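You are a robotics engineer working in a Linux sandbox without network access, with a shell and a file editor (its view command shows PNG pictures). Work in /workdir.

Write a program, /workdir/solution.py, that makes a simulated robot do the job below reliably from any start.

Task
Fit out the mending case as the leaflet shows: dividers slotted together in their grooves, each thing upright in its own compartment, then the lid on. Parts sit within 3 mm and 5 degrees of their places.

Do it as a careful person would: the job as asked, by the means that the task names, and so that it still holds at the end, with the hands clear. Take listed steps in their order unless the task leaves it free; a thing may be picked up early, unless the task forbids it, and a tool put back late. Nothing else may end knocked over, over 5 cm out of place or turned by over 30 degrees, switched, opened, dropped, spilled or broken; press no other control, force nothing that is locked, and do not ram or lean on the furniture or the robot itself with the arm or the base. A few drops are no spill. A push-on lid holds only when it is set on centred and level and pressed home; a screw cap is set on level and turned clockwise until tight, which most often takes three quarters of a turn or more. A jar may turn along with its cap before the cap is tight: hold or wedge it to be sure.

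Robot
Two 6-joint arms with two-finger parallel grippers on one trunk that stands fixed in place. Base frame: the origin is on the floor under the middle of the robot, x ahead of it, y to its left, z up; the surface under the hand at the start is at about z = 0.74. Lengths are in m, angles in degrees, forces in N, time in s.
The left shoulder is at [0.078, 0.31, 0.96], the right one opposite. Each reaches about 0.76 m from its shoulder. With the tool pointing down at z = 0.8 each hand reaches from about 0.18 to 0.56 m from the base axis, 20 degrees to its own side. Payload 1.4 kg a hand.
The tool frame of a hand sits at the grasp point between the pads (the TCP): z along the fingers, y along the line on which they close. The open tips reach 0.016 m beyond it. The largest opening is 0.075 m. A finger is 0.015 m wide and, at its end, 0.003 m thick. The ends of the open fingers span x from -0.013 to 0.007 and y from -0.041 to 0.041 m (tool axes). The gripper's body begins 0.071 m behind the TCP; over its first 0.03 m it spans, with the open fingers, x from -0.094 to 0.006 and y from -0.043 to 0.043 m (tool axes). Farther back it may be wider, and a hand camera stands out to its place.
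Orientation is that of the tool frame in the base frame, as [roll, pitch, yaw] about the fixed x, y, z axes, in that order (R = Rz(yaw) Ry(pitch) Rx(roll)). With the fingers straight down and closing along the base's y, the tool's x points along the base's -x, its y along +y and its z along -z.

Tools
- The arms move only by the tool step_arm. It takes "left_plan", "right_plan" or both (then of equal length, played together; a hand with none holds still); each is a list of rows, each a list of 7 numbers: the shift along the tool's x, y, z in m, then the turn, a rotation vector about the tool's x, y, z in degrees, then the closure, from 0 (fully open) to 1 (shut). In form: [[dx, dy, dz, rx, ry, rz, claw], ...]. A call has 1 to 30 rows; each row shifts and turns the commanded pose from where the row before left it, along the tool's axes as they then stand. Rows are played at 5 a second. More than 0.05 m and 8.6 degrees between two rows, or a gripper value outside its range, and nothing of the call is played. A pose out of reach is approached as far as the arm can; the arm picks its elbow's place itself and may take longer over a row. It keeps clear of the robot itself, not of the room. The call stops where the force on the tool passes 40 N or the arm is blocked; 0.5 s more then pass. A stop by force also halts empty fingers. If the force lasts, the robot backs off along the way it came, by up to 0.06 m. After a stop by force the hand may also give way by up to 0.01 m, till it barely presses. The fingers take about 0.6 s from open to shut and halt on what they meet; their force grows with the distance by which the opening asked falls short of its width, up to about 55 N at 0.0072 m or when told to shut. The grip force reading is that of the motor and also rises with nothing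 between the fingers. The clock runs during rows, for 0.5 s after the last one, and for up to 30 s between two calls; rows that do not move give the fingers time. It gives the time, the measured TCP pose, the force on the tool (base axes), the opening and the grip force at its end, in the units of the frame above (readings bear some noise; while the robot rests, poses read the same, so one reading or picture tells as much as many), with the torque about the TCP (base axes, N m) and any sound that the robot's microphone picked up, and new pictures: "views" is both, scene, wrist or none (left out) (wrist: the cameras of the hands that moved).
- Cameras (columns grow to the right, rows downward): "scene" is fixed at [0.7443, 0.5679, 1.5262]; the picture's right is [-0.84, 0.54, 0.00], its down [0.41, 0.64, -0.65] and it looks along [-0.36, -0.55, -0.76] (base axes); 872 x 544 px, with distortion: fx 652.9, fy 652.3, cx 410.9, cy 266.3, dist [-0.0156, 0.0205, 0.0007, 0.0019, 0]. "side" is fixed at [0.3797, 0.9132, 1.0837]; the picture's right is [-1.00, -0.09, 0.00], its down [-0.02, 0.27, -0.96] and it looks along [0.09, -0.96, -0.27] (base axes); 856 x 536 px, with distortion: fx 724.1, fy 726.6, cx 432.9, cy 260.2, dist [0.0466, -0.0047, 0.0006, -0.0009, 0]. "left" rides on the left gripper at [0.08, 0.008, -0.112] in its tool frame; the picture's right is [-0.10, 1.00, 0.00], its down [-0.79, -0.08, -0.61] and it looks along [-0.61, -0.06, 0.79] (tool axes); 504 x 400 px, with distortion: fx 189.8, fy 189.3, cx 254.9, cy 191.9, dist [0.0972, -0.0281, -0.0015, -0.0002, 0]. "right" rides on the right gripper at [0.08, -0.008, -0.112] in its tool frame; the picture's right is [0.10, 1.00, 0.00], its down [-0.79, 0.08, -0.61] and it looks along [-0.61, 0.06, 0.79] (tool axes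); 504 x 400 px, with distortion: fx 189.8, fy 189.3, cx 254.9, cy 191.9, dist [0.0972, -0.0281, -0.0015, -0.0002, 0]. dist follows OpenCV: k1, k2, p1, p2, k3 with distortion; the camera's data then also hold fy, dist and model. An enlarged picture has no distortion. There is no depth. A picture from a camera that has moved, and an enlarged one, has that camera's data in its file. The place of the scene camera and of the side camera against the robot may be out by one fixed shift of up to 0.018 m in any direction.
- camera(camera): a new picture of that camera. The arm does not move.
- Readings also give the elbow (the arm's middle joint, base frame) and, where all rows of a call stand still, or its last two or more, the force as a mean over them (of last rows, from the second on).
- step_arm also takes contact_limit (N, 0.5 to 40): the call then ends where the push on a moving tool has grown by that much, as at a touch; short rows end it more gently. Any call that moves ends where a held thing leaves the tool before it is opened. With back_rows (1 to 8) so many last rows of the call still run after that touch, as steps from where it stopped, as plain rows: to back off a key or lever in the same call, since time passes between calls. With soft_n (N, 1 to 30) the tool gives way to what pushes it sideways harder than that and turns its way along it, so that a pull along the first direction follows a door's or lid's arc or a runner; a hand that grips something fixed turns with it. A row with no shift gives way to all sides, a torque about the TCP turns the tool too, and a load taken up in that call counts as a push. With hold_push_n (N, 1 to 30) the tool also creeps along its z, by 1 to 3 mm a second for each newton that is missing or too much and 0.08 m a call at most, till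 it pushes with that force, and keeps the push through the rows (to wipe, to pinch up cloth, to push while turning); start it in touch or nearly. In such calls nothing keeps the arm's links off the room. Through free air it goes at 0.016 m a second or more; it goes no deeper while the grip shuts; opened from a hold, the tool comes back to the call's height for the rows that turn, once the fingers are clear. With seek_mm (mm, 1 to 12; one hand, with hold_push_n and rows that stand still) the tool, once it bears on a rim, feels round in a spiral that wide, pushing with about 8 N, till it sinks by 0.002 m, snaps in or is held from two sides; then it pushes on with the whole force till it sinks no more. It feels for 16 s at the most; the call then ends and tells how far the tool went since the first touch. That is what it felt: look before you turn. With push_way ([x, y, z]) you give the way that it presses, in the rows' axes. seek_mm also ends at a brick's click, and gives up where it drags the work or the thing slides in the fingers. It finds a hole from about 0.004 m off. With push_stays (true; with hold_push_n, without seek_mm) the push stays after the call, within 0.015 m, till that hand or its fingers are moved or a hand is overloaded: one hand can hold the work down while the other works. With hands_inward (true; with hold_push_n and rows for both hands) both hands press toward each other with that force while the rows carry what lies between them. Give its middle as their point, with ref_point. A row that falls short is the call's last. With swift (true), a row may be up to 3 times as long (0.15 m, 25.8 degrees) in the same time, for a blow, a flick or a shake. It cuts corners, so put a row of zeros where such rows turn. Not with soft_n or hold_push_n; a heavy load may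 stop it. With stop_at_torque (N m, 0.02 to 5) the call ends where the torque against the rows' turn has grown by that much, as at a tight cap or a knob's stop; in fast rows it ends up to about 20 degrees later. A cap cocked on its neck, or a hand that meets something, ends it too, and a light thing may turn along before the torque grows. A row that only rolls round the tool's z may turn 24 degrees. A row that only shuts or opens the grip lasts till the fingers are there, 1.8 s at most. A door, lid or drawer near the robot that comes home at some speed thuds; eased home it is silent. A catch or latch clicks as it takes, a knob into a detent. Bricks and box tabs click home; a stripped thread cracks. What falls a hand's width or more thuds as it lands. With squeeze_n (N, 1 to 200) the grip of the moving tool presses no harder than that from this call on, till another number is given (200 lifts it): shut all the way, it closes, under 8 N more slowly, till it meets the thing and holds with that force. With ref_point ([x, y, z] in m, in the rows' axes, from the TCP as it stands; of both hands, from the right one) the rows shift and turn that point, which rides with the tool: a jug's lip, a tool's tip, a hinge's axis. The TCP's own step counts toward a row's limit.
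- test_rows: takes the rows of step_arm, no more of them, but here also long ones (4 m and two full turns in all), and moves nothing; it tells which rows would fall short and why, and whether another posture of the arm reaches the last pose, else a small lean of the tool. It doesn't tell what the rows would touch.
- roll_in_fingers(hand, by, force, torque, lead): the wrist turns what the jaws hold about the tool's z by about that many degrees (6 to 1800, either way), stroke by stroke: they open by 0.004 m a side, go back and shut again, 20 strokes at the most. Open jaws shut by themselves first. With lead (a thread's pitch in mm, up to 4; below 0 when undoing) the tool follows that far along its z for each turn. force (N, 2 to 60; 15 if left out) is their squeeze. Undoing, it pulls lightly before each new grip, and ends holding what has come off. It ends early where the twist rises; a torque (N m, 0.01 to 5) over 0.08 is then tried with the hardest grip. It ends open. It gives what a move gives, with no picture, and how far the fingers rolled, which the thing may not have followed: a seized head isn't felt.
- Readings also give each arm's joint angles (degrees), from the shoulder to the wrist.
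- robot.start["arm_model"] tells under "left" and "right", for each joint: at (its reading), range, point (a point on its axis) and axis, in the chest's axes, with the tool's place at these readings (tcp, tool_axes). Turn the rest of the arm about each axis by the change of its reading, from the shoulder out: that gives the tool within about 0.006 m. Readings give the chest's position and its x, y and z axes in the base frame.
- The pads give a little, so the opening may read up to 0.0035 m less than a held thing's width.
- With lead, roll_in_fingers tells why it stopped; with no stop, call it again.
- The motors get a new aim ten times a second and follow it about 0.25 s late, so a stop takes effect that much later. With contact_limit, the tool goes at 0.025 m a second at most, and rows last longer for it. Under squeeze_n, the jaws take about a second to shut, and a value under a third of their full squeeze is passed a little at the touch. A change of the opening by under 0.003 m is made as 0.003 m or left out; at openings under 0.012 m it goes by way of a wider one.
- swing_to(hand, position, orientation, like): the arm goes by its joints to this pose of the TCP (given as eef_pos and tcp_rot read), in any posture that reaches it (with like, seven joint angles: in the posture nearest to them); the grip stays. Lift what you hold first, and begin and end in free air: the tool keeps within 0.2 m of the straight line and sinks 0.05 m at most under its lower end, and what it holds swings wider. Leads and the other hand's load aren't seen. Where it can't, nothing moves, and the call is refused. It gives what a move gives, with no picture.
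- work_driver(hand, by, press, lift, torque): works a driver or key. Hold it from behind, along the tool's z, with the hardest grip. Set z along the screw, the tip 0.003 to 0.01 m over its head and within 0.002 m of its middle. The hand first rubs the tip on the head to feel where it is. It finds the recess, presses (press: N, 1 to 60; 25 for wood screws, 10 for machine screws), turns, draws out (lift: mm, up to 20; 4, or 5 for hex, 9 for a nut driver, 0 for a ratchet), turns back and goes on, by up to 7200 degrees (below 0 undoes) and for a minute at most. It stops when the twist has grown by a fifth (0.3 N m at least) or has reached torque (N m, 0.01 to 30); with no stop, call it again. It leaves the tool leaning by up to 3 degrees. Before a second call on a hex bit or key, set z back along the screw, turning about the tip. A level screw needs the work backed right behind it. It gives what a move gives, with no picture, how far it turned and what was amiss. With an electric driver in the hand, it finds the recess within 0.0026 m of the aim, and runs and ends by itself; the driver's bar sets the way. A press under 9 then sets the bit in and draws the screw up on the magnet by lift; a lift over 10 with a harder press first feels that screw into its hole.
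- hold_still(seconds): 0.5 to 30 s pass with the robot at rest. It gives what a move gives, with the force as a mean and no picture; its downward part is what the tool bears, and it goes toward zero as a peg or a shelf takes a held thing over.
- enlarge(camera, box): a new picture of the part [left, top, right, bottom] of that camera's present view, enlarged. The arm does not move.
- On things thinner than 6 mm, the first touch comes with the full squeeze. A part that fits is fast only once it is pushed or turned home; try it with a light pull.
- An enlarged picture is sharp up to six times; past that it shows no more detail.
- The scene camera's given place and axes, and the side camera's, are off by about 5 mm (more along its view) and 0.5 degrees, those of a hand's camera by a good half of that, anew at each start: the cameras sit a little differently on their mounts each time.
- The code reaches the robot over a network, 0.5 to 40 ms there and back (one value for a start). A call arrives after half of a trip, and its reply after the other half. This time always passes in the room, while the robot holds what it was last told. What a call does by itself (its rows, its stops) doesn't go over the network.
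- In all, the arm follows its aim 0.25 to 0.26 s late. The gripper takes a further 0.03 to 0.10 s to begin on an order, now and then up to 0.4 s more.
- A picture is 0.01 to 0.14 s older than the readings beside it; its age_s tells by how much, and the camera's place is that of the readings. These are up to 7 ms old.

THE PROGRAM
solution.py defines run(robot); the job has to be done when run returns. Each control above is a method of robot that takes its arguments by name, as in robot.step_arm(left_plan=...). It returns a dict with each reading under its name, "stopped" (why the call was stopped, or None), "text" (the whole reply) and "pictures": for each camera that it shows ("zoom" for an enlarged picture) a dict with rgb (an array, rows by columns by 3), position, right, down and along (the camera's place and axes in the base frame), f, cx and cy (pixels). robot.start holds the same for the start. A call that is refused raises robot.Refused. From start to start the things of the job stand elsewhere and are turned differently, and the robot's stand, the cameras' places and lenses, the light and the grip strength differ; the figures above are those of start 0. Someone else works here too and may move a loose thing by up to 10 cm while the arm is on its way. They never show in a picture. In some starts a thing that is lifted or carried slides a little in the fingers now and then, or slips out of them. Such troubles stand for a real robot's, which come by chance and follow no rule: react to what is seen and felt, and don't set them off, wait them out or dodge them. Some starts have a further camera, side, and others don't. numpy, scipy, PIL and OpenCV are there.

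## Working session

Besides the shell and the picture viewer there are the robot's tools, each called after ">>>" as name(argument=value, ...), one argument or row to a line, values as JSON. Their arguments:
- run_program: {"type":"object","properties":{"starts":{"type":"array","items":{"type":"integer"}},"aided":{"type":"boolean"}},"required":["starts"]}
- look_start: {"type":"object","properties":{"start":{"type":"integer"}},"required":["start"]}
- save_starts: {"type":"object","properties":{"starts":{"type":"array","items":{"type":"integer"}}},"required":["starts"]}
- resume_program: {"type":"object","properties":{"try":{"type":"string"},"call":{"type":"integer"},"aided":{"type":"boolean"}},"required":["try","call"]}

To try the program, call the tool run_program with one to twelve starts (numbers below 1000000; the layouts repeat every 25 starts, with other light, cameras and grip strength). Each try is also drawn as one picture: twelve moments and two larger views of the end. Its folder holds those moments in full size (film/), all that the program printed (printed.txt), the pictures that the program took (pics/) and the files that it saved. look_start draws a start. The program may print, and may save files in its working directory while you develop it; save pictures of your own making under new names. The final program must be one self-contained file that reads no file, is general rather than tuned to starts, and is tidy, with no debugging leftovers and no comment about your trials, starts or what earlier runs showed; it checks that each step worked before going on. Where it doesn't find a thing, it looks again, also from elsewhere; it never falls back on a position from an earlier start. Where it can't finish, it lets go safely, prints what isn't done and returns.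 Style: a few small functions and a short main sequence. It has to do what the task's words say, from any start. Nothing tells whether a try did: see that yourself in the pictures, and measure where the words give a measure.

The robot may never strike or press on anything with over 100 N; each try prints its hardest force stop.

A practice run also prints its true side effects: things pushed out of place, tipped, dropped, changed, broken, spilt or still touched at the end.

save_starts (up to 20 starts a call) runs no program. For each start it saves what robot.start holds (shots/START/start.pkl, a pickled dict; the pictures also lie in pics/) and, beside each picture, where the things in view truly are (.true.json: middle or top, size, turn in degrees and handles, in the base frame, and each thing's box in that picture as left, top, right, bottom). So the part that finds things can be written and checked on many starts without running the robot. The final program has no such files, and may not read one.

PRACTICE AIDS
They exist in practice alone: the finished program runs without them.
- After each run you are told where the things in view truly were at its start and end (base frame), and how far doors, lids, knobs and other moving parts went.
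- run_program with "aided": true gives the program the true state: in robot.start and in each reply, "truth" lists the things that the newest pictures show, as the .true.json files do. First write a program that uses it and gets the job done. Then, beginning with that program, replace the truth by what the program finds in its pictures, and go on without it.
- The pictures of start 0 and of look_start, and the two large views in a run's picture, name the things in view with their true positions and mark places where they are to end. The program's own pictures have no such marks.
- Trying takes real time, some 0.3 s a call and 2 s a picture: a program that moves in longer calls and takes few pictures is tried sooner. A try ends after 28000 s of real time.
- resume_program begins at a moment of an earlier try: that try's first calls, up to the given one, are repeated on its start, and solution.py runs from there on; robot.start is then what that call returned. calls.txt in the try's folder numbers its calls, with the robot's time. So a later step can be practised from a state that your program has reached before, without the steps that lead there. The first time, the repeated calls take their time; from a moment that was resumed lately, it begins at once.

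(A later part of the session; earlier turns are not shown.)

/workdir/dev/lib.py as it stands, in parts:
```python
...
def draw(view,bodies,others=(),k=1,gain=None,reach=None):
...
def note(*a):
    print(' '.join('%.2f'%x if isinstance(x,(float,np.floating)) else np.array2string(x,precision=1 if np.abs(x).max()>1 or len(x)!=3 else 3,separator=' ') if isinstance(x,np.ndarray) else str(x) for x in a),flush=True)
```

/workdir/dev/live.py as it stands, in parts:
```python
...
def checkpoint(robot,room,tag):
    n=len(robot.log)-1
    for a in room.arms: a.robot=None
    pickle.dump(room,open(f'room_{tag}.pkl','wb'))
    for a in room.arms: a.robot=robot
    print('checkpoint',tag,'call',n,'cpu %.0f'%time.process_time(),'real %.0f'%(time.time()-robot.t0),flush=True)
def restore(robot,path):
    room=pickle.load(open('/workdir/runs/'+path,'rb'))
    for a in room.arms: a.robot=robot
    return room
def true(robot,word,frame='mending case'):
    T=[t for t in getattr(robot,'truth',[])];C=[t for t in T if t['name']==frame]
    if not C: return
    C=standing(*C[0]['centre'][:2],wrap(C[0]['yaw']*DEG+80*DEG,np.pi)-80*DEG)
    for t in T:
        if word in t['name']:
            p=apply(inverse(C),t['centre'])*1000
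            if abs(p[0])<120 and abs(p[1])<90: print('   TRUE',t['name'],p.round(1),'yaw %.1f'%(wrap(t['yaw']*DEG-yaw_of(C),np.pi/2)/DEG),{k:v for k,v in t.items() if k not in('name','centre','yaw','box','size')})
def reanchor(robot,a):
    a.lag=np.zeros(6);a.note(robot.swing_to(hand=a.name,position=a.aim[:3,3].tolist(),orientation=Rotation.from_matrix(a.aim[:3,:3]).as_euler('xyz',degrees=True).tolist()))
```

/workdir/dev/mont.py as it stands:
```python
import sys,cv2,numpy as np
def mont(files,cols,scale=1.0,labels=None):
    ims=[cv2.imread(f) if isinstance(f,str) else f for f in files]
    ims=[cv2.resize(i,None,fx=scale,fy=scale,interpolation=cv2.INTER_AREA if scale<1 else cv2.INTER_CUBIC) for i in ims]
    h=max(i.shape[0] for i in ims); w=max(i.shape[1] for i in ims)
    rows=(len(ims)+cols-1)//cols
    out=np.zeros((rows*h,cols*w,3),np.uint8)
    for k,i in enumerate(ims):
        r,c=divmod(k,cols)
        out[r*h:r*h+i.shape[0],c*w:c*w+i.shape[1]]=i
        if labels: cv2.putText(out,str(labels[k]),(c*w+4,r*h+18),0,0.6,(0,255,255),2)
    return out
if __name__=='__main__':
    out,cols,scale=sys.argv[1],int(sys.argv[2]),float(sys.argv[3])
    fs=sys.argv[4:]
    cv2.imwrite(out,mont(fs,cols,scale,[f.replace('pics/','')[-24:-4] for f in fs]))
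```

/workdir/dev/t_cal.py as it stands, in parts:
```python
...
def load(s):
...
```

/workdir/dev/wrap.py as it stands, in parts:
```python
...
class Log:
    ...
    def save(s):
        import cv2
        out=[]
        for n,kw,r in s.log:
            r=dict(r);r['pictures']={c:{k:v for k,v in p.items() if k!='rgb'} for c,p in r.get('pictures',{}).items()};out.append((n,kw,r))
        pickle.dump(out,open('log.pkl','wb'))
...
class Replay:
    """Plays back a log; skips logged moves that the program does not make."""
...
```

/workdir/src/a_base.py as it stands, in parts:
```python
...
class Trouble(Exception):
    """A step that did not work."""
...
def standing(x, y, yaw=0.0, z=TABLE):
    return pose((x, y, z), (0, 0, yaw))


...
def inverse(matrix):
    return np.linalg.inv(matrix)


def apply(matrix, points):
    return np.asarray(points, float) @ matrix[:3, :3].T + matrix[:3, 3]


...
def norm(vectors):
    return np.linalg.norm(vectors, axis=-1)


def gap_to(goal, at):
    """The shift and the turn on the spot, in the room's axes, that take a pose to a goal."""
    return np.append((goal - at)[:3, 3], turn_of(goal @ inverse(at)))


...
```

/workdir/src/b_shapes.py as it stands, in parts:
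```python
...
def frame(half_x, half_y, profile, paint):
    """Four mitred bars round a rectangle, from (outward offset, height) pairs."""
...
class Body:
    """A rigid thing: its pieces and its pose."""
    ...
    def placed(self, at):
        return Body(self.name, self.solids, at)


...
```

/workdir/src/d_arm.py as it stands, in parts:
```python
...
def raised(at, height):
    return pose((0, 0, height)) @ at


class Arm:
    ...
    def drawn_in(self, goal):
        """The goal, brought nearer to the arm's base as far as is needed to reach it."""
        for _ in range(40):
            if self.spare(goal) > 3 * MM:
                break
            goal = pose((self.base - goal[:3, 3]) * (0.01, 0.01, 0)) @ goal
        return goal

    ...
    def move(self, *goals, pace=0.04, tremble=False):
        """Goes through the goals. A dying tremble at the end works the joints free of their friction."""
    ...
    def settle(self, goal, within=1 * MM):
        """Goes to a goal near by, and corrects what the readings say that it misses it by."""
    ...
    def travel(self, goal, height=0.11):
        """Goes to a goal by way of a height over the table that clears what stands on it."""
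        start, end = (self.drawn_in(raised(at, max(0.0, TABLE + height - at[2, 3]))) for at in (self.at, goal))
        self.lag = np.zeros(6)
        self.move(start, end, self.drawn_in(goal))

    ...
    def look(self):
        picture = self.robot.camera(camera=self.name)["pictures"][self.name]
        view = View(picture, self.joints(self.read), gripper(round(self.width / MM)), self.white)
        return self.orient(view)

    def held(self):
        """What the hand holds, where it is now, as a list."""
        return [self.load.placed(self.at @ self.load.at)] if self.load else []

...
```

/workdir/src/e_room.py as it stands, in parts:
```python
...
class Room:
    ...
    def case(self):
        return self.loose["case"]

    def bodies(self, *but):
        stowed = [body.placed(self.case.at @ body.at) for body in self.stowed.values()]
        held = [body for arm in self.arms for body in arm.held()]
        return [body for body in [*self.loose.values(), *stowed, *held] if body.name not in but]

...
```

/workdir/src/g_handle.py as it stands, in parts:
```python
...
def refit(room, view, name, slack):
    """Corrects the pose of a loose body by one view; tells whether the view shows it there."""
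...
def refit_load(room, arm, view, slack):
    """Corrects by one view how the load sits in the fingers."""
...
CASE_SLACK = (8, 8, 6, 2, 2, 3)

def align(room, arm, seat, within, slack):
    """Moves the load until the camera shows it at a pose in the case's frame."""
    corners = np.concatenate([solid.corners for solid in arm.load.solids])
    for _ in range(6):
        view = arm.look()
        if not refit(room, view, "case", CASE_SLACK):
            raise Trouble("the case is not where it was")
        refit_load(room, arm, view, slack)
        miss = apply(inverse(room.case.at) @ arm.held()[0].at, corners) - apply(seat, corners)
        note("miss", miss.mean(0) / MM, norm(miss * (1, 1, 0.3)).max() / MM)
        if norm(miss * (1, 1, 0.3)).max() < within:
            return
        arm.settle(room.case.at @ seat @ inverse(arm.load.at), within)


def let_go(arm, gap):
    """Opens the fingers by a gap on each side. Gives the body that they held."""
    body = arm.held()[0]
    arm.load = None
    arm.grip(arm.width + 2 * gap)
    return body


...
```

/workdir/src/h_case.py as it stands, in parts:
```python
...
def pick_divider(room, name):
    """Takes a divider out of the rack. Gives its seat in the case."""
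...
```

```bash
cd /workdir; cat solution.py; echo ------; cat dev/sol_div.py; echo ------; cat dev/live.py; echo -----; cat dev/lib.py; echo -----; cat dev/wrap.py; echo -----; cat dev/rep.py; echo ----; cat dev/show.py
```

```text
import sys
sys.path.insert(0,'/workdir/dev')
from live import *
import lib
def state(robot,room,arm,seat,tag):
    v=arm.look();refit(room,v,'case',CASE_SLACK);refit_load(room,arm,v,HELD_DIVIDER_SLACK)
    E=apply(inverse(seat)@inverse(room.case.at)@arm.held()[0].at,[(-.0965,0,0),(.0965,0,0)])/MM-[(-96.5,0,0),(96.5,0,0)]
    print(tag,'near',E[0].round(1),'far',E[1].round(1),'below aim %.1f'%((arm.at-arm.aim_for(arm.at)+arm.at-arm.at)[2,3]*0+(arm.read-arm.aim)[2,3]/MM),[r for n,k,r in robot.log if 'right_ft_force' in r][-1]['right_ft_force'],(room.case.at[:2,3]/MM).round(1));return E
def run(robot):
    robot=Log(robot);lib.note=lambda *a:None
    try:
        room=restore(robot,'015_start5/room_held.pkl');arm=room.right;reanchor(robot,arm)
        seat=facing(arm,room.case.at,DIVIDERS['first long divider'][2])
        for trial in range(6):
            print('--');align(room,arm,raised(seat,0.025),1*MM,HELD_DIVIDER_SLACK)
            for k in range(5):
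                arm.move(room.case.at@raised(seat,0.017)@inverse(arm.load.at),pace=0.004,tremble=True);E=state(robot,room,arm,seat,'down')
                if E[:,2].max()<19.5: break
                arm.lag+=gap_to(room.case.at@seat@inverse(arm.load.at),arm.at)*(.6,.6,0,0,0,.6)
            if E[:,2].max()<19.5:
                arm.move(room.case.at@raised(seat,-0.003)@inverse(arm.load.at),pace=0.003,tremble=True);state(robot,room,arm,seat,'home');true(robot,'divider')
            arm.lag*=0;arm.move(room.case.at@raised(seat,0.035)@inverse(arm.load.at),pace=0.005)
    except Trouble as e: print('TROUBLE',e)
    finally: robot.save()
------
import sys
sys.path.insert(0,'/workdir/dev')
from live import *
def run(robot):
    robot=Log(robot)
    try:
        room=restore(robot,'013_start5/room_survey.pkl')
        draw_case(room);checkpoint(robot,room,'drawn')
        name='first long divider';arm=room.right
        seat=pick_divider(room,name)
        arm.travel(raised(room.case.at@seat@inverse(arm.load.at),0.04))
        checkpoint(robot,room,'held')
        align(room,arm,raised(seat,0.026),1*MM,HELD_DIVIDER_SLACK);true(robot,'divider')
        arm.move(room.case.at@seat@inverse(arm.load.at),pace=0.003,exact=True)
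        v=arm.look();refit(room,v,'case',CASE_SLACK);refit_load(room,arm,v,HELD_DIVIDER_SLACK);true(robot,'divider')
    except Trouble as e: print('TROUBLE',e)
    finally: robot.save()
------
# development harness: logging, checkpoints
from lib import *
import lib,traceback,time
from wrap import Log
def checkpoint(robot,room,tag):
    n=len(robot.log)-1
    for a in room.arms: a.robot=None
    pickle.dump(room,open(f'room_{tag}.pkl','wb'))
    for a in room.arms: a.robot=robot
    print('checkpoint',tag,'call',n,'cpu %.0f'%time.process_time(),'real %.0f'%(time.time()-robot.t0),flush=True)
def restore(robot,path):
    room=pickle.load(open('/workdir/runs/'+path,'rb'))
    for a in room.arms: a.robot=robot
    return room
def true(robot,word,frame='mending case'):
    T=[t for t in getattr(robot,'truth',[])];C=[t for t in T if t['name']==frame]
    if not C: return
    C=standing(*C[0]['centre'][:2],wrap(C[0]['yaw']*DEG+80*DEG,np.pi)-80*DEG)
    for t in T:
        if word in t['name']:
            p=apply(inverse(C),t['centre'])*1000
            if abs(p[0])<120 and abs(p[1])<90: print('   TRUE',t['name'],p.round(1),'yaw %.1f'%(wrap(t['yaw']*DEG-yaw_of(C),np.pi/2)/DEG),{k:v for k,v in t.items() if k not in('name','centre','yaw','box','size')})
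def reanchor(robot,a):
    a.lag=np.zeros(6);a.note(robot.swing_to(hand=a.name,position=a.aim[:3,3].tolist(),orientation=Rotation.from_matrix(a.aim[:3,:3]).as_euler('xyz',degrees=True).tolist()))
-----
import sys,glob,pickle,os
__name__=__name__
sys.path.insert(0,'/workdir/dev')
for _f in sorted(glob.glob('/workdir/src/[a-y]_*.py')): exec(compile(open(_f).read(),_f,'exec'),globals())
from common import start,truth,loadpic
from mont import mont
np.set_printoptions(precision=2,suppress=True,linewidth=220)
def draw(view,bodies,others=(),k=1,gain=None,reach=None):
    g=gain or 190/view.white.mean()
    im=np.clip(view.rgb[:,:,::-1]*g,0,255).astype(np.uint8).copy()
    if k!=1: im=cv2.resize(im,None,fx=k,fy=k,interpolation=cv2.INTER_CUBIC)
    P=lambda u:(int(((u[0]+.5)*k-.5)*16),int(((u[1]+.5)*k-.5)*16))
    for b in bodies:
        rest=[o for o in [*bodies,*others] if o is not b]
        o=outline(view,b,rest)
        if o is None: continue
        for u in o[1]: cv2.circle(im,P(u),14,(255,255,0),-1,cv2.LINE_AA,4)
        if reach:
            m=edge_marks(view,b,rest,reach*MM)
            for u,w in zip(m[2],m[4]):
                if w>0.2: cv2.circle(im,P(u),12,(0,0,255),-1,cv2.LINE_AA,4)
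    return im
def crop(view,body,others=(),size=0.035,px=120,reach=None,more=()):
    P=apply(body.at,np.mean([s.middle for s in body.solids],0));u=view.pixels(P[None])[0];h=size*view.focal[0]/norm(P-view.at[:3,3]);k=px/2/h
    M=np.array([[k,0,px/2-k*u[0]],[0,k,px/2-k*u[1]]]);im=cv2.warpAffine(np.clip(view.tones[:,:,::-1]*1.7,0,255).astype(np.uint8),M,(px,px),flags=cv2.INTER_CUBIC)
    for b in [body,*more]:
        rest=[o for o in [body,*more,*others] if o is not b];o=outline(view,b,rest)
        if o is None: continue
        for q in o[1]@M[:,:2].T+M[:,2]: cv2.circle(im,tuple((q*16).astype(int)),14,(255,255,0),-1,cv2.LINE_AA,4)
        if reach:
            m=edge_marks(view,b,rest,reach*MM)
            for q in (m[2]@M[:,:2].T+M[:,2])[m[4]>.2]: cv2.circle(im,tuple((q*16).astype(int)),12,(0,0,255),-1,cv2.LINE_AA,4)
    return im
def note(*a):
    print(' '.join('%.2f'%x if isinstance(x,(float,np.floating)) else np.array2string(x,precision=1 if np.abs(x).max()>1 or len(x)!=3 else 3,separator=' ') if isinstance(x,np.ndarray) else str(x) for x in a),flush=True)
-----
# development wrappers: logging and replay
import pickle,time,numpy as np
class Log:
    def __init__(s,robot): s._r=robot; s.start=robot.start; s.Refused=robot.Refused; s.log=[]; s._add('start',{},robot.start); s.t0=time.time()
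    def _add(s,name,kw,r):
        s.log.append((name,kw,dict(r)))
        if 'truth' in r and r['truth']: s.truth=r['truth']
    def __getattr__(s,name):
        def f(**kw):
            r=getattr(s._r,name)(**kw); s._add(name,kw,r); return r
        return f
    def save(s):
        import cv2
        out=[]
        for n,kw,r in s.log:
            r=dict(r);r['pictures']={c:{k:v for k,v in p.items() if k!='rgb'} for c,p in r.get('pictures',{}).items()};out.append((n,kw,r))
        pickle.dump(out,open('log.pkl','wb'))
def loadlog(d):
    import glob,cv2,os
    L=pickle.load(open(d+'/log.pkl','rb'));F={}
    for f in sorted(glob.glob(d+'/pics/*.png')): F.setdefault(os.path.basename(f)[:-4].split('_',1)[1],[]).append(f)
    for k in F: F[k].sort(key=lambda f:int(os.path.basename(f).split('_')[0]))
    for n,kw,r in L[::-1]:
        for c,p in r['pictures'].items(): p['file']=F[c].pop() if F.get(c) else None
    return L
def filled(r):
    import cv2
    r=dict(r);r['pictures']={c:dict(p,rgb=cv2.imread(p['file'])[:,:,::-1].copy()) for c,p in r['pictures'].items() if p['file']};return r
class End(BaseException): pass
class Replay:
    """Plays back a log; skips logged moves that the program does not make."""
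    Refused=RuntimeError
    def __init__(s,d,stop=10**9): s.log=loadlog(d);s.start=filled(s.log[0][2]);s.i=0;s.stop=stop;s.truth=s.start.get('truth')
    def __getattr__(s,name):
        def f(**kw):
            if name not in('camera','enlarge') and s.i+1<len(s.log) and s.log[s.i+1][0] in('camera','enlarge'):
                return [r for n,k,r in s.log[:s.i+1] if 't' in r][-1]
            while True:
                s.i+=1
                if s.i>=min(len(s.log),s.stop): raise End()
                if name not in('camera','enlarge') or s.log[s.i][0]==name: break
            r=filled(s.log[s.i][2])
            if r.get('truth'): s.truth=r['truth']
            return r
        return f
-----
# replays a run with the present solution.py; keeps the views in lib.SEEN
import sys,os,glob
sys.path.insert(0,'/workdir')
import lib,live,wrap as W
from lib import *
def replay(run,quiet=False,stop=10**9):
    d=glob.glob(f'/workdir/runs/{run}*')[0];os.makedirs('/tmp/rep',exist_ok=True);os.chdir('/tmp/rep')
    import solution
    S=[];old=lib.Arm.look;rooms=[];oi=lib.refit
    def look(a):
        v=old(a);S.append((a,v));return v
    lib.Arm.look=look
    def hook(room,view,name,slack,*a,**k):
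        r=oi(room,view,name,slack,*a,**k);view.bodies=[b.placed(b.at.copy()) for b in room.bodies()];view.name=name;return r
    for m in(lib,live,solution): m.refit=hook
    if quiet:
        for m in(lib,live,solution): m.note=lambda *a:None
    try: solution.run(W.Replay(d,stop))
    except W.End: pass
    os.chdir('/workdir');return S
if __name__=='__main__': replay(sys.argv[1])
----
# show last n wrist pictures of a run: show.py run [indices]
import sys,glob,cv2
from mont import mont
F=sorted(glob.glob(f'/workdir/runs/{sys.argv[1]}*/pics/*.png'),key=lambda f:int(f.split('/')[-1].split('_')[0]))
I=[int(a) for a in sys.argv[3:]] or [-1];cv2.imwrite('/workdir/view/m.png',mont([F[i] for i in I],min(3,len(I)),float(sys.argv[2]),[F[i].split('/')[-1][:-4] for i in I]));print(len(F))
```

View /workdir/start0/pics/000_scene.png

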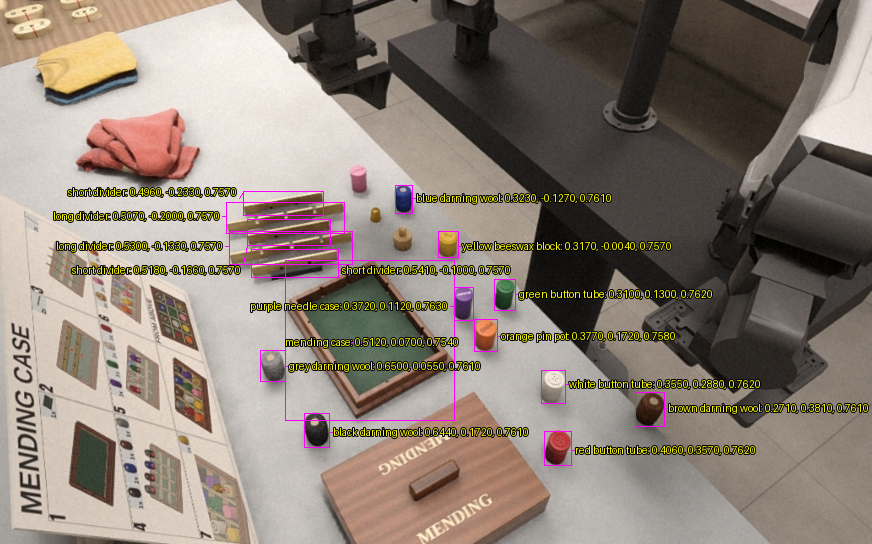

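```bash
cd /workdir; ls runs; ls runs/015_start5 runs/020_start5; cat runs/020_start5/printed.txt; tail -30 runs/015_start5/calls.txt; cat dev/top.py dev/t_plan.py dev/common.py
```

```text
003_start1
004_start1
005_start1
006_start18
007_start18
008_start0
008_start12
008_start20
009_start0
009_start12
010_start0
010_start10
010_start12
010_start19
010_start2
010_start21
011_start1
011_start14
011_start17
011_start4
012_start3
013_start5
014_start5
015_start5
016_start5
017_start5
018_start5
019_start5
020_start5
runs/015_start5:
calls.txt
film
film.png
log.pkl
pics
printed.txt
room_drawn.pkl
room_held.pkl
solution.py

runs/020_start5:
calls.txt
film
film.png
log.pkl
pics
printed.txt
solution.py
--
down near [ 1.4  0.4 16.8] far [ 1.4  0.3 18.2] below aim 1.4 [-0.5, -0.6, -0.5] [471.5  71.4]
home near [ 1.4 -0.1 -0.9] far [ 1.3 -0.2  0.8] below aim 3.9 [2.0, 0.8, 0.2] [472.   71.2]
   TRUE long divider [-0.1 22.4 17. ] yaw 0.0 {'tilt': 0, 'foot_top_z': [0.746, 0.768]}
--
down near [-0.7 -1.6 21. ] far [-0.7 -2.4 22. ] below aim 5.2 [1.5, 0.1, 0.9] [470.9  71.7]
down near [-0.5 -1.4 20.9] far [-0.5 -1.5 21.8] below aim 5.8 [2.1, 0.3, 1.7] [470.5  72. ]
down near [ 1.1  0.7 16.2] far [ 1.1  1.  15.7] below aim 0.0 [1.7, 0.4, -0.6] [470.8  71.8]
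home near [ 1.8 -0.  -1.5] far [1.8 0.7 0.7] below aim 3.6 [1.3, 1.8, 0.8] [470.5  72.1]
   TRUE long divider [-0.1 22.4 17. ] yaw 0.0 {'tilt': 1, 'foot_top_z': [0.746, 0.768]}
--
down near [ 1.2  0.2 18.3] far [ 1.1  0.3 19.6] below aim -0.4 [1.6, 1.3, -0.2] [470.6  70.5]
down near [ 1.3 -0.8 20.9] far [ 1.3  0.2 21.1] below aim 1.9 [-1.7, -0.8, 0.4] [471.3  69.9]
down near [ 0.3 -0.5 21.3] far [ 0.3 -0.7 21.8] below aim 2.3 [-0.1, -0.5, -0.2] [470.9  70.1]
down near [ 0.9  0.3 19.2] far [ 0.9  0.4 19.8] below aim 0.3 [1.5, 0.8, 0.0] [471.6  69.7]
down near [ 1.2  0.  17.6] far [ 1.1  0.4 20. ] below aim -0.6 [-0.8, -0.7, 0.9] [471.5  69.6]
--
down near [ 1.   0.6 14.2] far [ 1.   1.2 14.4] below aim -1.9 [-0.1, 0.9, 0.6] [471.2  69.5]
home near [ 0.9  0.2 -1.9] far [ 0.9  0.4 -0.1] below aim 3.4 [8.7, 3.8, 0.7] [471.   70.3]
   TRUE long divider [ 0.5 22.2 17. ] yaw 0.0 {'tilt': 0, 'foot_top_z': [0.746, 0.768]}
--
down near [ 1.4 -0.1 19.2] far [ 1.4  0.5 20.2] below aim 1.7 [-2.3, -1.2, -0.7] [470.1  69.8]
down near [ 1.3  0.8 14.5] far [ 1.3  1.  15.6] below aim -2.6 [2.7, 1.0, 0.6] [470.8  69.2]
home near [ 1.2  0.4 -1.1] far [1.2 0.5 0.7] below aim 1.5 [-0.6, -0.8, 0.5] [470.7  69. ]
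   TRUE long divider [-0.5 22.4 18. ] yaw 0.0 {'tilt': 0, 'foot_top_z': [0.747, 0.769]}
--
down near [ 0.3 -2.1 20.2] far [ 0.3 -1.6 21.2] below aim 3.4 [1.7, 1.1, 1.9] [470.4  68.4]
down near [-0.8 -0.1 20.2] far [-0.8 -0.4 20.4] below aim 3.0 [0.5, -0.1, 1.9] [469.8  68.8]
down near [ 1.3 -1.1 20.3] far [ 1.3 -0.5 21.4] below aim 3.3 [-6.7, -4.0, 0.0] [469.3  69.5]
down near [ 1.3  0.8 15.5] far [ 1.3  1.3 15.6] below aim -1.0 [-0.7, -1.1, -0.6] [470.3  68.5]
home near [ 1.2  0.1 -2. ] far [ 1.2  0.6 -1. ] below aim 1.6 [2.1, 0.8, 1.8] [470.   68.7]
   TRUE long divider [ 0.5 22.2 17. ] yaw 0.0 {'tilt': 0, 'foot_top_z': [0.746, 0.768]}
84 172.6 s camera
85 174.1 s step_arm
86 178.3 s step_arm
87 179.4 s step_arm
88 181.4 s step_arm
89 181.4 s camera
90 187.6 s step_arm
91 188.3 s swing_to
92 189.5 s step_arm
93 195.1 s step_arm
94 195.1 s camera
95 199.1 s step_arm
96 199.2 s camera
97 200.5 s step_arm
98 202.0 s step_arm
99 207.5 s step_arm
100 207.6 s camera
101 210.8 s step_arm
102 210.9 s camera
103 214.0 s step_arm
104 214.1 s camera
105 217.1 s step_arm
106 217.2 s camera
107 220.3 s step_arm
108 220.4 s camera
109 223.6 s step_arm
110 223.6 s camera
111 226.7 s step_arm
112 231.3 s step_arm
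113 231.4 s camera
# top-down mosaic of views
from lib import *
def mosaic(views,z=TABLE+0.03,res=0.002,x=(0.2,0.85),y=(-0.45,0.62)):
    X,Y=np.meshgrid(np.arange(x[1],x[0],-res),np.arange(y[1],y[0],-res),indexing='ij');P=np.dstack([X,Y,np.full_like(X,z)])
    best=np.zeros(X.shape);im=np.zeros(X.shape+(3,))
    for v in views:
        u=v.pixels(P);d=P-v.at[:3,3];w=v.shows(u)*sample(v.uncovered([]),u)*(-d[...,2]/norm(d))**3/norm(d)
        m=w>best;im[m]=v.colours(u)[m];best=np.maximum(best,w)
    return np.clip(im[:,:,::-1]*1.8,0,255).astype(np.uint8)
if __name__=='__main__':
    S=[int(a) for a in sys.argv[1:]]
    cv2.imwrite('view/m.png',mont([mosaic(pickle.load(open(f'/tmp/views{s}.pkl','rb'))[0]) for s in S],2,1.3,S))
from lib import *
from col2 import bodies
import time
class R: pass
def truth_room(s):
    r=R();r.start=start(s);room=Room(r);B=bodies(truth(s));C=B[0];C.name='case'
    C.at=standing(*C.at[:2,3],wrap(yaw_of(C.at)+80*DEG,np.pi)-80*DEG)
    room.loose={b.name:b for b in B if 'divider' not in b.name};room.loose['rack'].solids=racked(DIVIDERS)
    room.loose['rack'].at=standing(*room.loose['rack'].at[:2,3],wrap(yaw_of(room.loose['rack'].at),np.pi))
    room.loose['lid']=Body('lid',LID,standing(C.at[0,3]+.03,C.at[1,3]+.245))
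    room.bare=GRID[...,0]>min(b.at[0,3] for b in room.things())-0.015
    return room
if __name__=='__main__':
  for s in [int(a) for a in sys.argv[1:]] or range(25):
    room=truth_room(s);t=time.time()
    try:
        way,swept=plan_slide(room);end=way[-1] if way else room.case.at;pts=[swept];h=''
        if way: hold,hand=plan_pinch(room,way);pts.append(hand);h='pinch %s t%.0f'%((hold[:2,3]*1000).round(),np.arccos(-hold[2,2])/DEG)
        n0=(gaps(swept,room.things())<.012).sum()
        D=[plan_divider(room,n,end) for n in DIVIDERS];n=(gaps(np.concatenate(pts+[d[3] for d in D]),room.things())<.012).sum()
        print(s,(room.case.at[:2,3]*1000).round(),'move',((end-room.case.at)[:2,3]*1000).round(),'%.0f'%(yaw_of(inverse(room.case.at)@end)/DEG),h,'aside',n0,n,' '.join('%.0f/%.0f'%(apply(d[0],PAD)[0]*1000,np.arccos(-d[0][2,2])/DEG) for d in D),'%.1fs'%(time.time()-t))
    except Trouble as e: print(s,'TROUBLE',e)
import json,pickle,numpy as np,cv2
def start(s): return pickle.load(open(f'/workdir/shots/{s}/start.pkl','rb'))
def truth(s):
    T={}
    for c in ['scene','left','right','side']:
        try: d=json.load(open(f'/workdir/shots/{s}/pics/000_{c}.true.json'))
        except: continue
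        for t in d['things']: T[(t['name'],tuple(t['centre']))]=t
    return list(T.values())
def loadpic(path):
    d=json.load(open(path[:-4]+'.json'))
    for k in ('position','right','down','along','dist'):
        if k in d: d[k]=np.array(d[k],float)
    d['rgb']=cv2.imread(path)[:,:,::-1].copy()
    return d
def proj(p,X):
    R=np.array([p['right'],p['down'],p['along']])
    c=(np.asarray(X,float)-p['position'])@R.T
    x=c[...,0]/c[...,2];y=c[...,1]/c[...,2]
    if 'dist' in p:
        k1,k2,p1,p2,k3=p['dist'];r=x*x+y*y;g=1+k1*r+k2*r*r+k3*r**3
        x,y=x*g+2*p1*x*y+p2*(r+2*x*x),y*g+p1*(r+2*y*y)+2*p2*x*y
    return np.stack([x*p['f']+p['cx'],y*p.get('fy',p['f'])+p['cy']],-1)
def topdown(p,x0=0.15,x1=0.95,y0=-0.45,y1=0.6,res=0.0025,z=0.76):
    xs=np.arange(x1,x0,-res);ys=np.arange(y1,y0,-res)
    X,Y=np.meshgrid(xs,ys,indexing='ij')
    uv=proj(p,np.stack([X,Y,np.full_like(X,z)],-1)).astype(np.float32)
    return cv2.remap(p['rgb'],uv[...,0],uv[...,1],cv2.INTER_LINEAR)
```

```bash
cd /workdir; cat > src/i_jobs.py <<'EOF'


# ---------------------------------------------------------------- the steps of the leaflet

# Each thing's place in the case.
CELLS = dict(zip(THINGS, (standing(x, y, z=FLOOR) for y in (0.044, 0, -0.044) for x in (-0.072, -0.024, 0.024, 0.072))))


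def slot_in(room, name):
    """Takes a divider from the rack into its grooves."""
    arm = room.right
    seat = pick_divider(room, name)
    arm.travel(raised(room.case.at @ seat @ inverse(arm.load.at), 0.04))
    work_in(room, arm, seat, RIM - FLOOR, HELD_DIVIDER_SLACK)
    let_go(arm, 6 * MM)
    room.stowed[name] = Body(name, DIVIDERS[name][0], seat)
    arm.move(arm.drawn_in(raised(arm.at, 0.04)), pace=0.015)
EOF
python3 - <<'EOF'
import re
p='/workdir/src/g_handle.py';s=open(p).read()
old=s[s.index('def align(room'):s.index('def let_go')]
new='''def misfit(room, arm, seat, slack):
    """By a new view, how far each corner of the load is from where it would be at a pose in the case's frame."""
    view = arm.look()
    if not refit(room, view, "case", CASE_SLACK):
        raise Trouble("the case is not where it was")
    refit_load(room, arm, view, slack)
    corners = np.concatenate([solid.corners for solid in arm.load.solids])
    miss = apply(inverse(room.case.at) @ arm.held()[0].at, corners) - apply(seat, corners)
    note("miss", miss.mean(0) / MM, miss.min(0) / MM, miss.max(0) / MM)
    return miss


def hand_for(room, arm, seat, height=0.0):
    """The hand's pose that has the load at a height over a pose in the case's frame."""
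    return room.case.at @ raised(seat, height) @ inverse(arm.load.at)


def align(room, arm, seat, within, slack):
    """Moves the load until the camera shows it at a pose in the case's frame."""
    for _ in range(6):
        if norm(misfit(room, arm, seat, slack) * (1, 1, 0.3)).max() < within:
            return
        arm.settle(hand_for(room, arm, seat), within)


def work_in(room, arm, seat, mouth, slack):
    """Works the load down into a close-fitting seat, which it enters at a height of mouth."""
    align(room, arm, raised(seat, mouth + 3 * MM), 1 * MM, slack)
    height, push = mouth, 3 * MM
    for _ in range(14):
        inside = height < mouth - 3 * MM
        arm.move(hand_for(room, arm, seat, -push if inside else mouth - 7 * MM), pace=0.004, tremble=True)
        height = misfit(room, arm, seat, slack)[:, 2].max()
        if height < 1.5 * MM:
            return
        arm.lag += gap_to(hand_for(room, arm, seat), arm.at) * (0.6, 0.6, 0, 0, 0, 0.6)
        push += 2 * MM * inside
    raise Trouble(f"the {arm.load.name} does not go in")


'''
s=s.replace(old,new);open(p,'w').write(s)
EOF
cat > solution.py <<'EOF'
import sys
sys.path.insert(0,'/workdir/dev')
from live import *
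import lib
_n=lib.note
lib.note=lambda *a:_n(*a) if a[0] not in('refit','load') else None
def run(robot):
    robot=Log(robot)
    try:
        room=restore(robot,'015_start5/room_drawn.pkl')
        for a in room.arms: reanchor(robot,a)
        for name in DIVIDERS:
            print('==',name);slot_in(room,name);room.right.look();true(robot,'divider')
        checkpoint(robot,room,'divided')
    except Trouble as e: print('TROUBLE',e);true(robot,'divider')
    finally: robot.save()
EOF
cat runs/015_start5/printed.txt | head -30
```

```text
aside grey wool [0.3   0.095 0.74 ] 0.01 left
refit grey wool [ 0.4 -0.9 -1.4] [ 0.002 -0.005  0.   ] 1.00 0.93
refit grey wool [-0.72   0.202  0.604] [-0.001 -0.002 -0.   ] 0.73 0.58
grip grey wool 27.70
load grey wool [ 1.7  0.  -0.4] [ 0.1 -1.1  0. ] 0.95
aside chalk [0.33  0.035 0.74 ] 0.00 left
refit chalk [ 1.3 -1.3 -0.7] [-0.001  0.002 -0.   ] 1.00 0.70
refit chalk [-1.2  0.6  1.4] [ 0.002  0.001 -0.   ] 1.00 0.67
grip chalk 27.00
load chalk [ 0.48  -0.009 -0.253] [-0.003 -0.415 -0.   ] 1.00
aside thimble [ 0.375 -0.085  0.74 ] 0.75 right
refit thimble [-0.4  5.5 -2.2] [-0. -0.  0.] 1.00 0.69
refit thimble [-0.1 -1.1  1.7] [-0.002 -0.    -0.   ] 0.72 0.51
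grip thimble 17.30
load thimble [ 1.3 -0.   0.1] [-0.005 -0.419  0.   ] 1.00
refit case [-3.5 -3.2  0.2] [-0.029 -0.299 -0.278] 0.93 0.87
refit case [0.8 1.4 0.4] [-0.047 -0.257  0.201] 0.95 0.90
refit case [3.4 0.7 1.1] [-0.461 -0.391  0.151] 0.92 0.89
checkpoint drawn call 49 cpu 9 real 71
refit rack [ 0.7  2.3 -1.6] [-0.307  0.482 -0.123] 0.83 0.74
refit rack [ 0.406 -0.883  0.262] [-0.272  0.641 -0.199] 0.76 0.61
grip first long divider 3.20
checkpoint held call 59 cpu 9 real 88
refit case [2.  5.6 0.4] [0.348 0.683 0.337] 0.97 0.88
load first long divider [1.  0.1 0.3] [0.045 0.05  0.016] 1.00
miss [ 4.3 -1.4 17. ] 9.07
refit case [ 1.3 -1.4  0.6] [ 0.397  0.683 -0.199] 0.95 0.84
load first long divider [0.332 0.033 0.098] [ 0.008 -0.186  0.02 ] 1.00
miss [-1.3 -1.1 -0.9] 2.03
refit case [-0.4  0.1 -1.1] [0.257 0.634 0.055] 0.94 0.84
```

>>> resume_program(
  try="015_start5",
  call=89,
  aided=true,
)

```text
start 5: the program ran to its end; ended at 481 s after 116 calls; force stops 0; side effects: mc short2 is still touched; picture: runs/021_start5/film.png
truly, at the start (base frame, m): mending case middle [0.574, 0.069, 0.754], turned -81.0 degrees; long divider middle [0.525, -0.12, 0.757], turned 178.0 degrees; long divider middle [0.523, -0.19, 0.757], turned 178.0 degrees; short divider middle [0.527, -0.085, 0.757], turned 178.0 degrees; short divider middle [0.524, -0.155, 0.757], turned 178.0 degrees; short divider middle [0.522, -0.225, 0.757], turned 178.0 degrees; grey darning wool middle [0.4, 0.139, 0.761], turned -26.0 degrees; brown darning wool middle [0.397, 0.321, 0.761], turned 147.0 degrees; blue darning wool middle [0.381, -0.198, 0.761], turned -95.0 degrees; black darning wool middle [0.345, -0.127, 0.761], turned 42.0 degrees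; red button tube middle [0.338, 0.173, 0.762], turned 1.0 degrees; white button tube middle [0.334, 0.371, 0.762], turned 14.0 degrees; green button tube middle [0.607, -0.297, 0.762], turned 166.0 degrees; purple needle case middle [0.318, -0.029, 0.763], turned 86.0 degrees; orange pin pot middle [0.382, 0.251, 0.758], turned -36.0 degrees; yellow beeswax block middle [0.304, 0.233, 0.757], turned -147.0 degrees
truly, at the end (base frame, m): mending case middle [0.478, 0.071, 0.754], turned -81.0 degrees; long divider middle [0.5, 0.075, 0.757], turned -81.0 degrees; long divider middle [0.457, 0.068, 0.757], turned -81.0 degrees; short divider middle [0.478, 0.071, 0.758], turned -170.0 degrees; short divider middle [0.524, -0.158, 0.757], turned 178.0 degrees; short divider middle [0.521, -0.228, 0.757], turned 178.0 degrees; grey darning wool middle [0.306, 0.101, 0.761], turned -40.0 degrees; brown darning wool middle [0.397, 0.321, 0.761], turned 147.0 degrees; blue darning wool middle [0.381, -0.198, 0.761], turned -95.0 degrees; black darning wool middle [0.345, -0.127, 0.761], turned 42.0 degrees; red button tube middle [0.338, 0.173, 0.762], turned 1.0 degrees; white button tube middle [0.334, 0.371, 0.762], turned 14.0 degrees; green button tube middle [0.607, -0.297, 0.762], turned 166.0 degrees; purple needle case middle [0.318, -0.029, 0.763], turned 86.0 degrees; orange pin pot middle [0.382, 0.251, 0.758], turned -36.0 degrees; yellow beeswax block middle [0.304, 0.233, 0.757], turned -147.0 degrees
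-1. ] [-1.9 -1.2  0.1]
miss [-0.8  1.8  4.5] [-0.9  1.7  3.6] [-0.7  1.9  5.4]
miss [-1.2  1.5  2.9] [-1.2  1.1  2.3] [-1.1  1.9  3.6]
miss [-1.1  2.   2.5] [-1.1  1.7  2.3] [-1.1  2.2  2.7]
miss [ 0.18   0.13  -0.249] [ 0.111  0.019 -0.724] [0.226 0.241 0.226]
miss [-0.3  0.7 21.6] [-0.4  0.2 20.2] [-0.1  1.2 23. ]
miss [-1.3 -0.6 15.4] [-1.4 -0.8 14.9] [-1.2 -0.4 16. ]
miss [-1.2 -0.3  0.3] [-1.3 -0.3 -0.9] [-1.  -0.2  1.6]
miss [-1.2 -0.1 -0.4] [-1.4 -0.2 -2.2] [-1.   0.   1.5]
miss [-1.2 -0.1 -0.4] [-1.4 -0.1 -2.3] [-1.  -0.1  1.4]
   TRUE long divider [ 0.5 22.2 17. ] yaw 0.0 {'tilt': 0, 'foot_top_z': [0.746, 0.768]}
== second long divider
grip second long divider 3.00
miss [ 1.9  2.3 18.2] [ 1.8  1.1 17.6] [ 2.   3.4 18.8]
miss [-1.  -0.3 -0.3] [-1.1 -0.7 -0.6] [-0.996  0.085  0.023]
miss [-0.355  0.083  0.596] [-0.395 -0.319  0.262] [-0.3   0.49  0.93]
miss [ 0.  -0.4 13.8] [-0.  -0.6 13.5] [ 0.1 -0.2 14.2]
miss [-0.169  0.218  0.257] [-0.239  0.021 -0.47 ] [-0.064  0.398  0.985]
   TRUE long divider [ 0.5 22.2 17. ] yaw 0.0 {'tilt': 0, 'foot_top_z': [0.746, 0.768]}
   TRUE long divider [  0.7 -21.4  17. ] yaw 0.0 {'tilt': 0, 'foot_top_z': [0.746, 0.768]}
== first short divider
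grip first short divider 3.00
miss [-1.3  0.3 18.4] [-1.5  0.  16.9] [-1.   0.5 19.9]
miss [-1.3 -2.  -1.5] [-1.4 -2.1 -2.2] [-1.2 -1.9 -0.8]
miss [0.222 0.261 0.749] [0.153 0.187 0.32 ] [0.3 0.3 1.2]
miss [-0.6  3.5 20.9] [-0.9  3.3 19.7] [-0.3  3.8 22.2]
miss [-0.2  2.3 20.6] [-0.4  2.1 19.3] [-0.   2.6 21.9]
miss [-0.5  0.9 20.4] [-0.7  0.7 19. ] [-0.3  1.2 21.8]
miss [-0.6  0.8 20.2] [-0.8  0.5 18.6] [-0.3  1.  21.8]
miss [-0.6  1.1 20.5] [-0.7  0.8 18.8] [-0.4  1.4 22.1]
miss [-0.7  1.2 20.4] [-0.9  0.9 18.6] [-0.5  1.5 22.2]
miss [-0.4  1.  20. ] [-0.5  0.7 18.1] [-0.3  1.3 21.8]
miss [-0.6  0.9 19.8] [-0.9  0.5 17.9] [-0.3  1.3 21.8]
miss [-0.4  0.8 19.4] [-0.6  0.4 17. ] [-0.2  1.2 21.7]
miss [ 0.3 -0.2 19.8] [-0.  -0.5 18. ] [ 0.6  0.1 21.6]
miss [ 0.1 -2.  15.7] [-0.1 -2.2 14.5] [ 0.4 -1.8 16.8]
miss [-0.2 -1.6  2.1] [-0.5 -1.7  1.1] [ 0.2 -1.4  3. ]
miss [-0.2 -1.4  1.7] [-0.5 -1.6  0.9] [-0.  -1.3  2.5]
miss [-0.2 -1.5  1.3] [-0.6 -1.6  0.8] [ 0.1 -1.4  1.8]
TROUBLE the first short divider does not go in
   TRUE long divider [-0.5 22.4 17. ] yaw 0.0 {'tilt': 0, 'foot_top_z': [0.746, 0.768]}
   TRUE long divider [ -0.3 -21.2  17. ] yaw 0.0 {'tilt': 0, 'foot_top_z': [0.746, 0.768]}
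   TRUE short divider [-0.  0. 18.] yaw 1.0 {'tilt': 1, 'foot_top_z': [0.746, 0.77]}
```

```bash
cd /workdir; cat > dev/rep.py <<'EOF'
# replays a run with the present solution.py; gives the views with the bodies as fitted after each
import sys,os,glob
sys.path.insert(0,'/workdir')
import lib,live,wrap as W
from lib import *
def replay(run,quiet=False,stop=10**9):
    d=glob.glob(f'/workdir/runs/{run}*')[0];os.makedirs('/tmp/rep',exist_ok=True);os.chdir('/tmp/rep')
    sys.path.insert(0,d);import solution
    S=[];old=lib.Arm.look
    def look(a):
        v=old(a);v.truth=a.robot.truth;v.arm=a.name;S.append(v);return v
    lib.Arm.look=look
    def hooked(f):
        def hook(room,*a,**k):
            try: return f(room,*a,**k)
            finally: S[-1].bodies=[b.placed(b.at.copy()) for b in room.bodies()];S[-1].load=[x.load.name for x in room.arms if x.load]
        return hook
    for n in('refit','refit_load'):
        h=hooked(getattr(lib,n))
        for m in(lib,live,solution): setattr(m,n,h)
    if quiet:
        for m in(lib,live,solution): m.note=lambda *a:None
    try: solution.run(W.Replay(d,stop))
    except W.End: pass
    os.chdir('/workdir');return S
def overlay(v,names,k=2,reach=None):
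    return draw(v,[b for b in v.bodies if b.name in names],[b for b in v.bodies if b.name not in names],k=k,reach=reach)
if __name__=='__main__': replay(sys.argv[1])
EOF
dev/py - <<'EOF' | tail -5
from rep import *
S=replay('021',True)
print(len(S))
v=S[-1];w=S[-8]
cv2.imwrite('view/m.png',np.hstack([overlay(x,['case']+x.load,3,2)[300:1200,250:1250] for x in (w,v)]))
EOF
```

```text
TROUBLE the first short divider does not go in
   TRUE long divider [-0.5 22.4 17. ] yaw 0.0 {'tilt': 0, 'foot_top_z': [0.746, 0.768]}
   TRUE long divider [ -0.3 -21.2  17. ] yaw 0.0 {'tilt': 0, 'foot_top_z': [0.746, 0.768]}
   TRUE short divider [-0.  0. 18.] yaw 1.0 {'tilt': 1, 'foot_top_z': [0.746, 0.77]}
43
```

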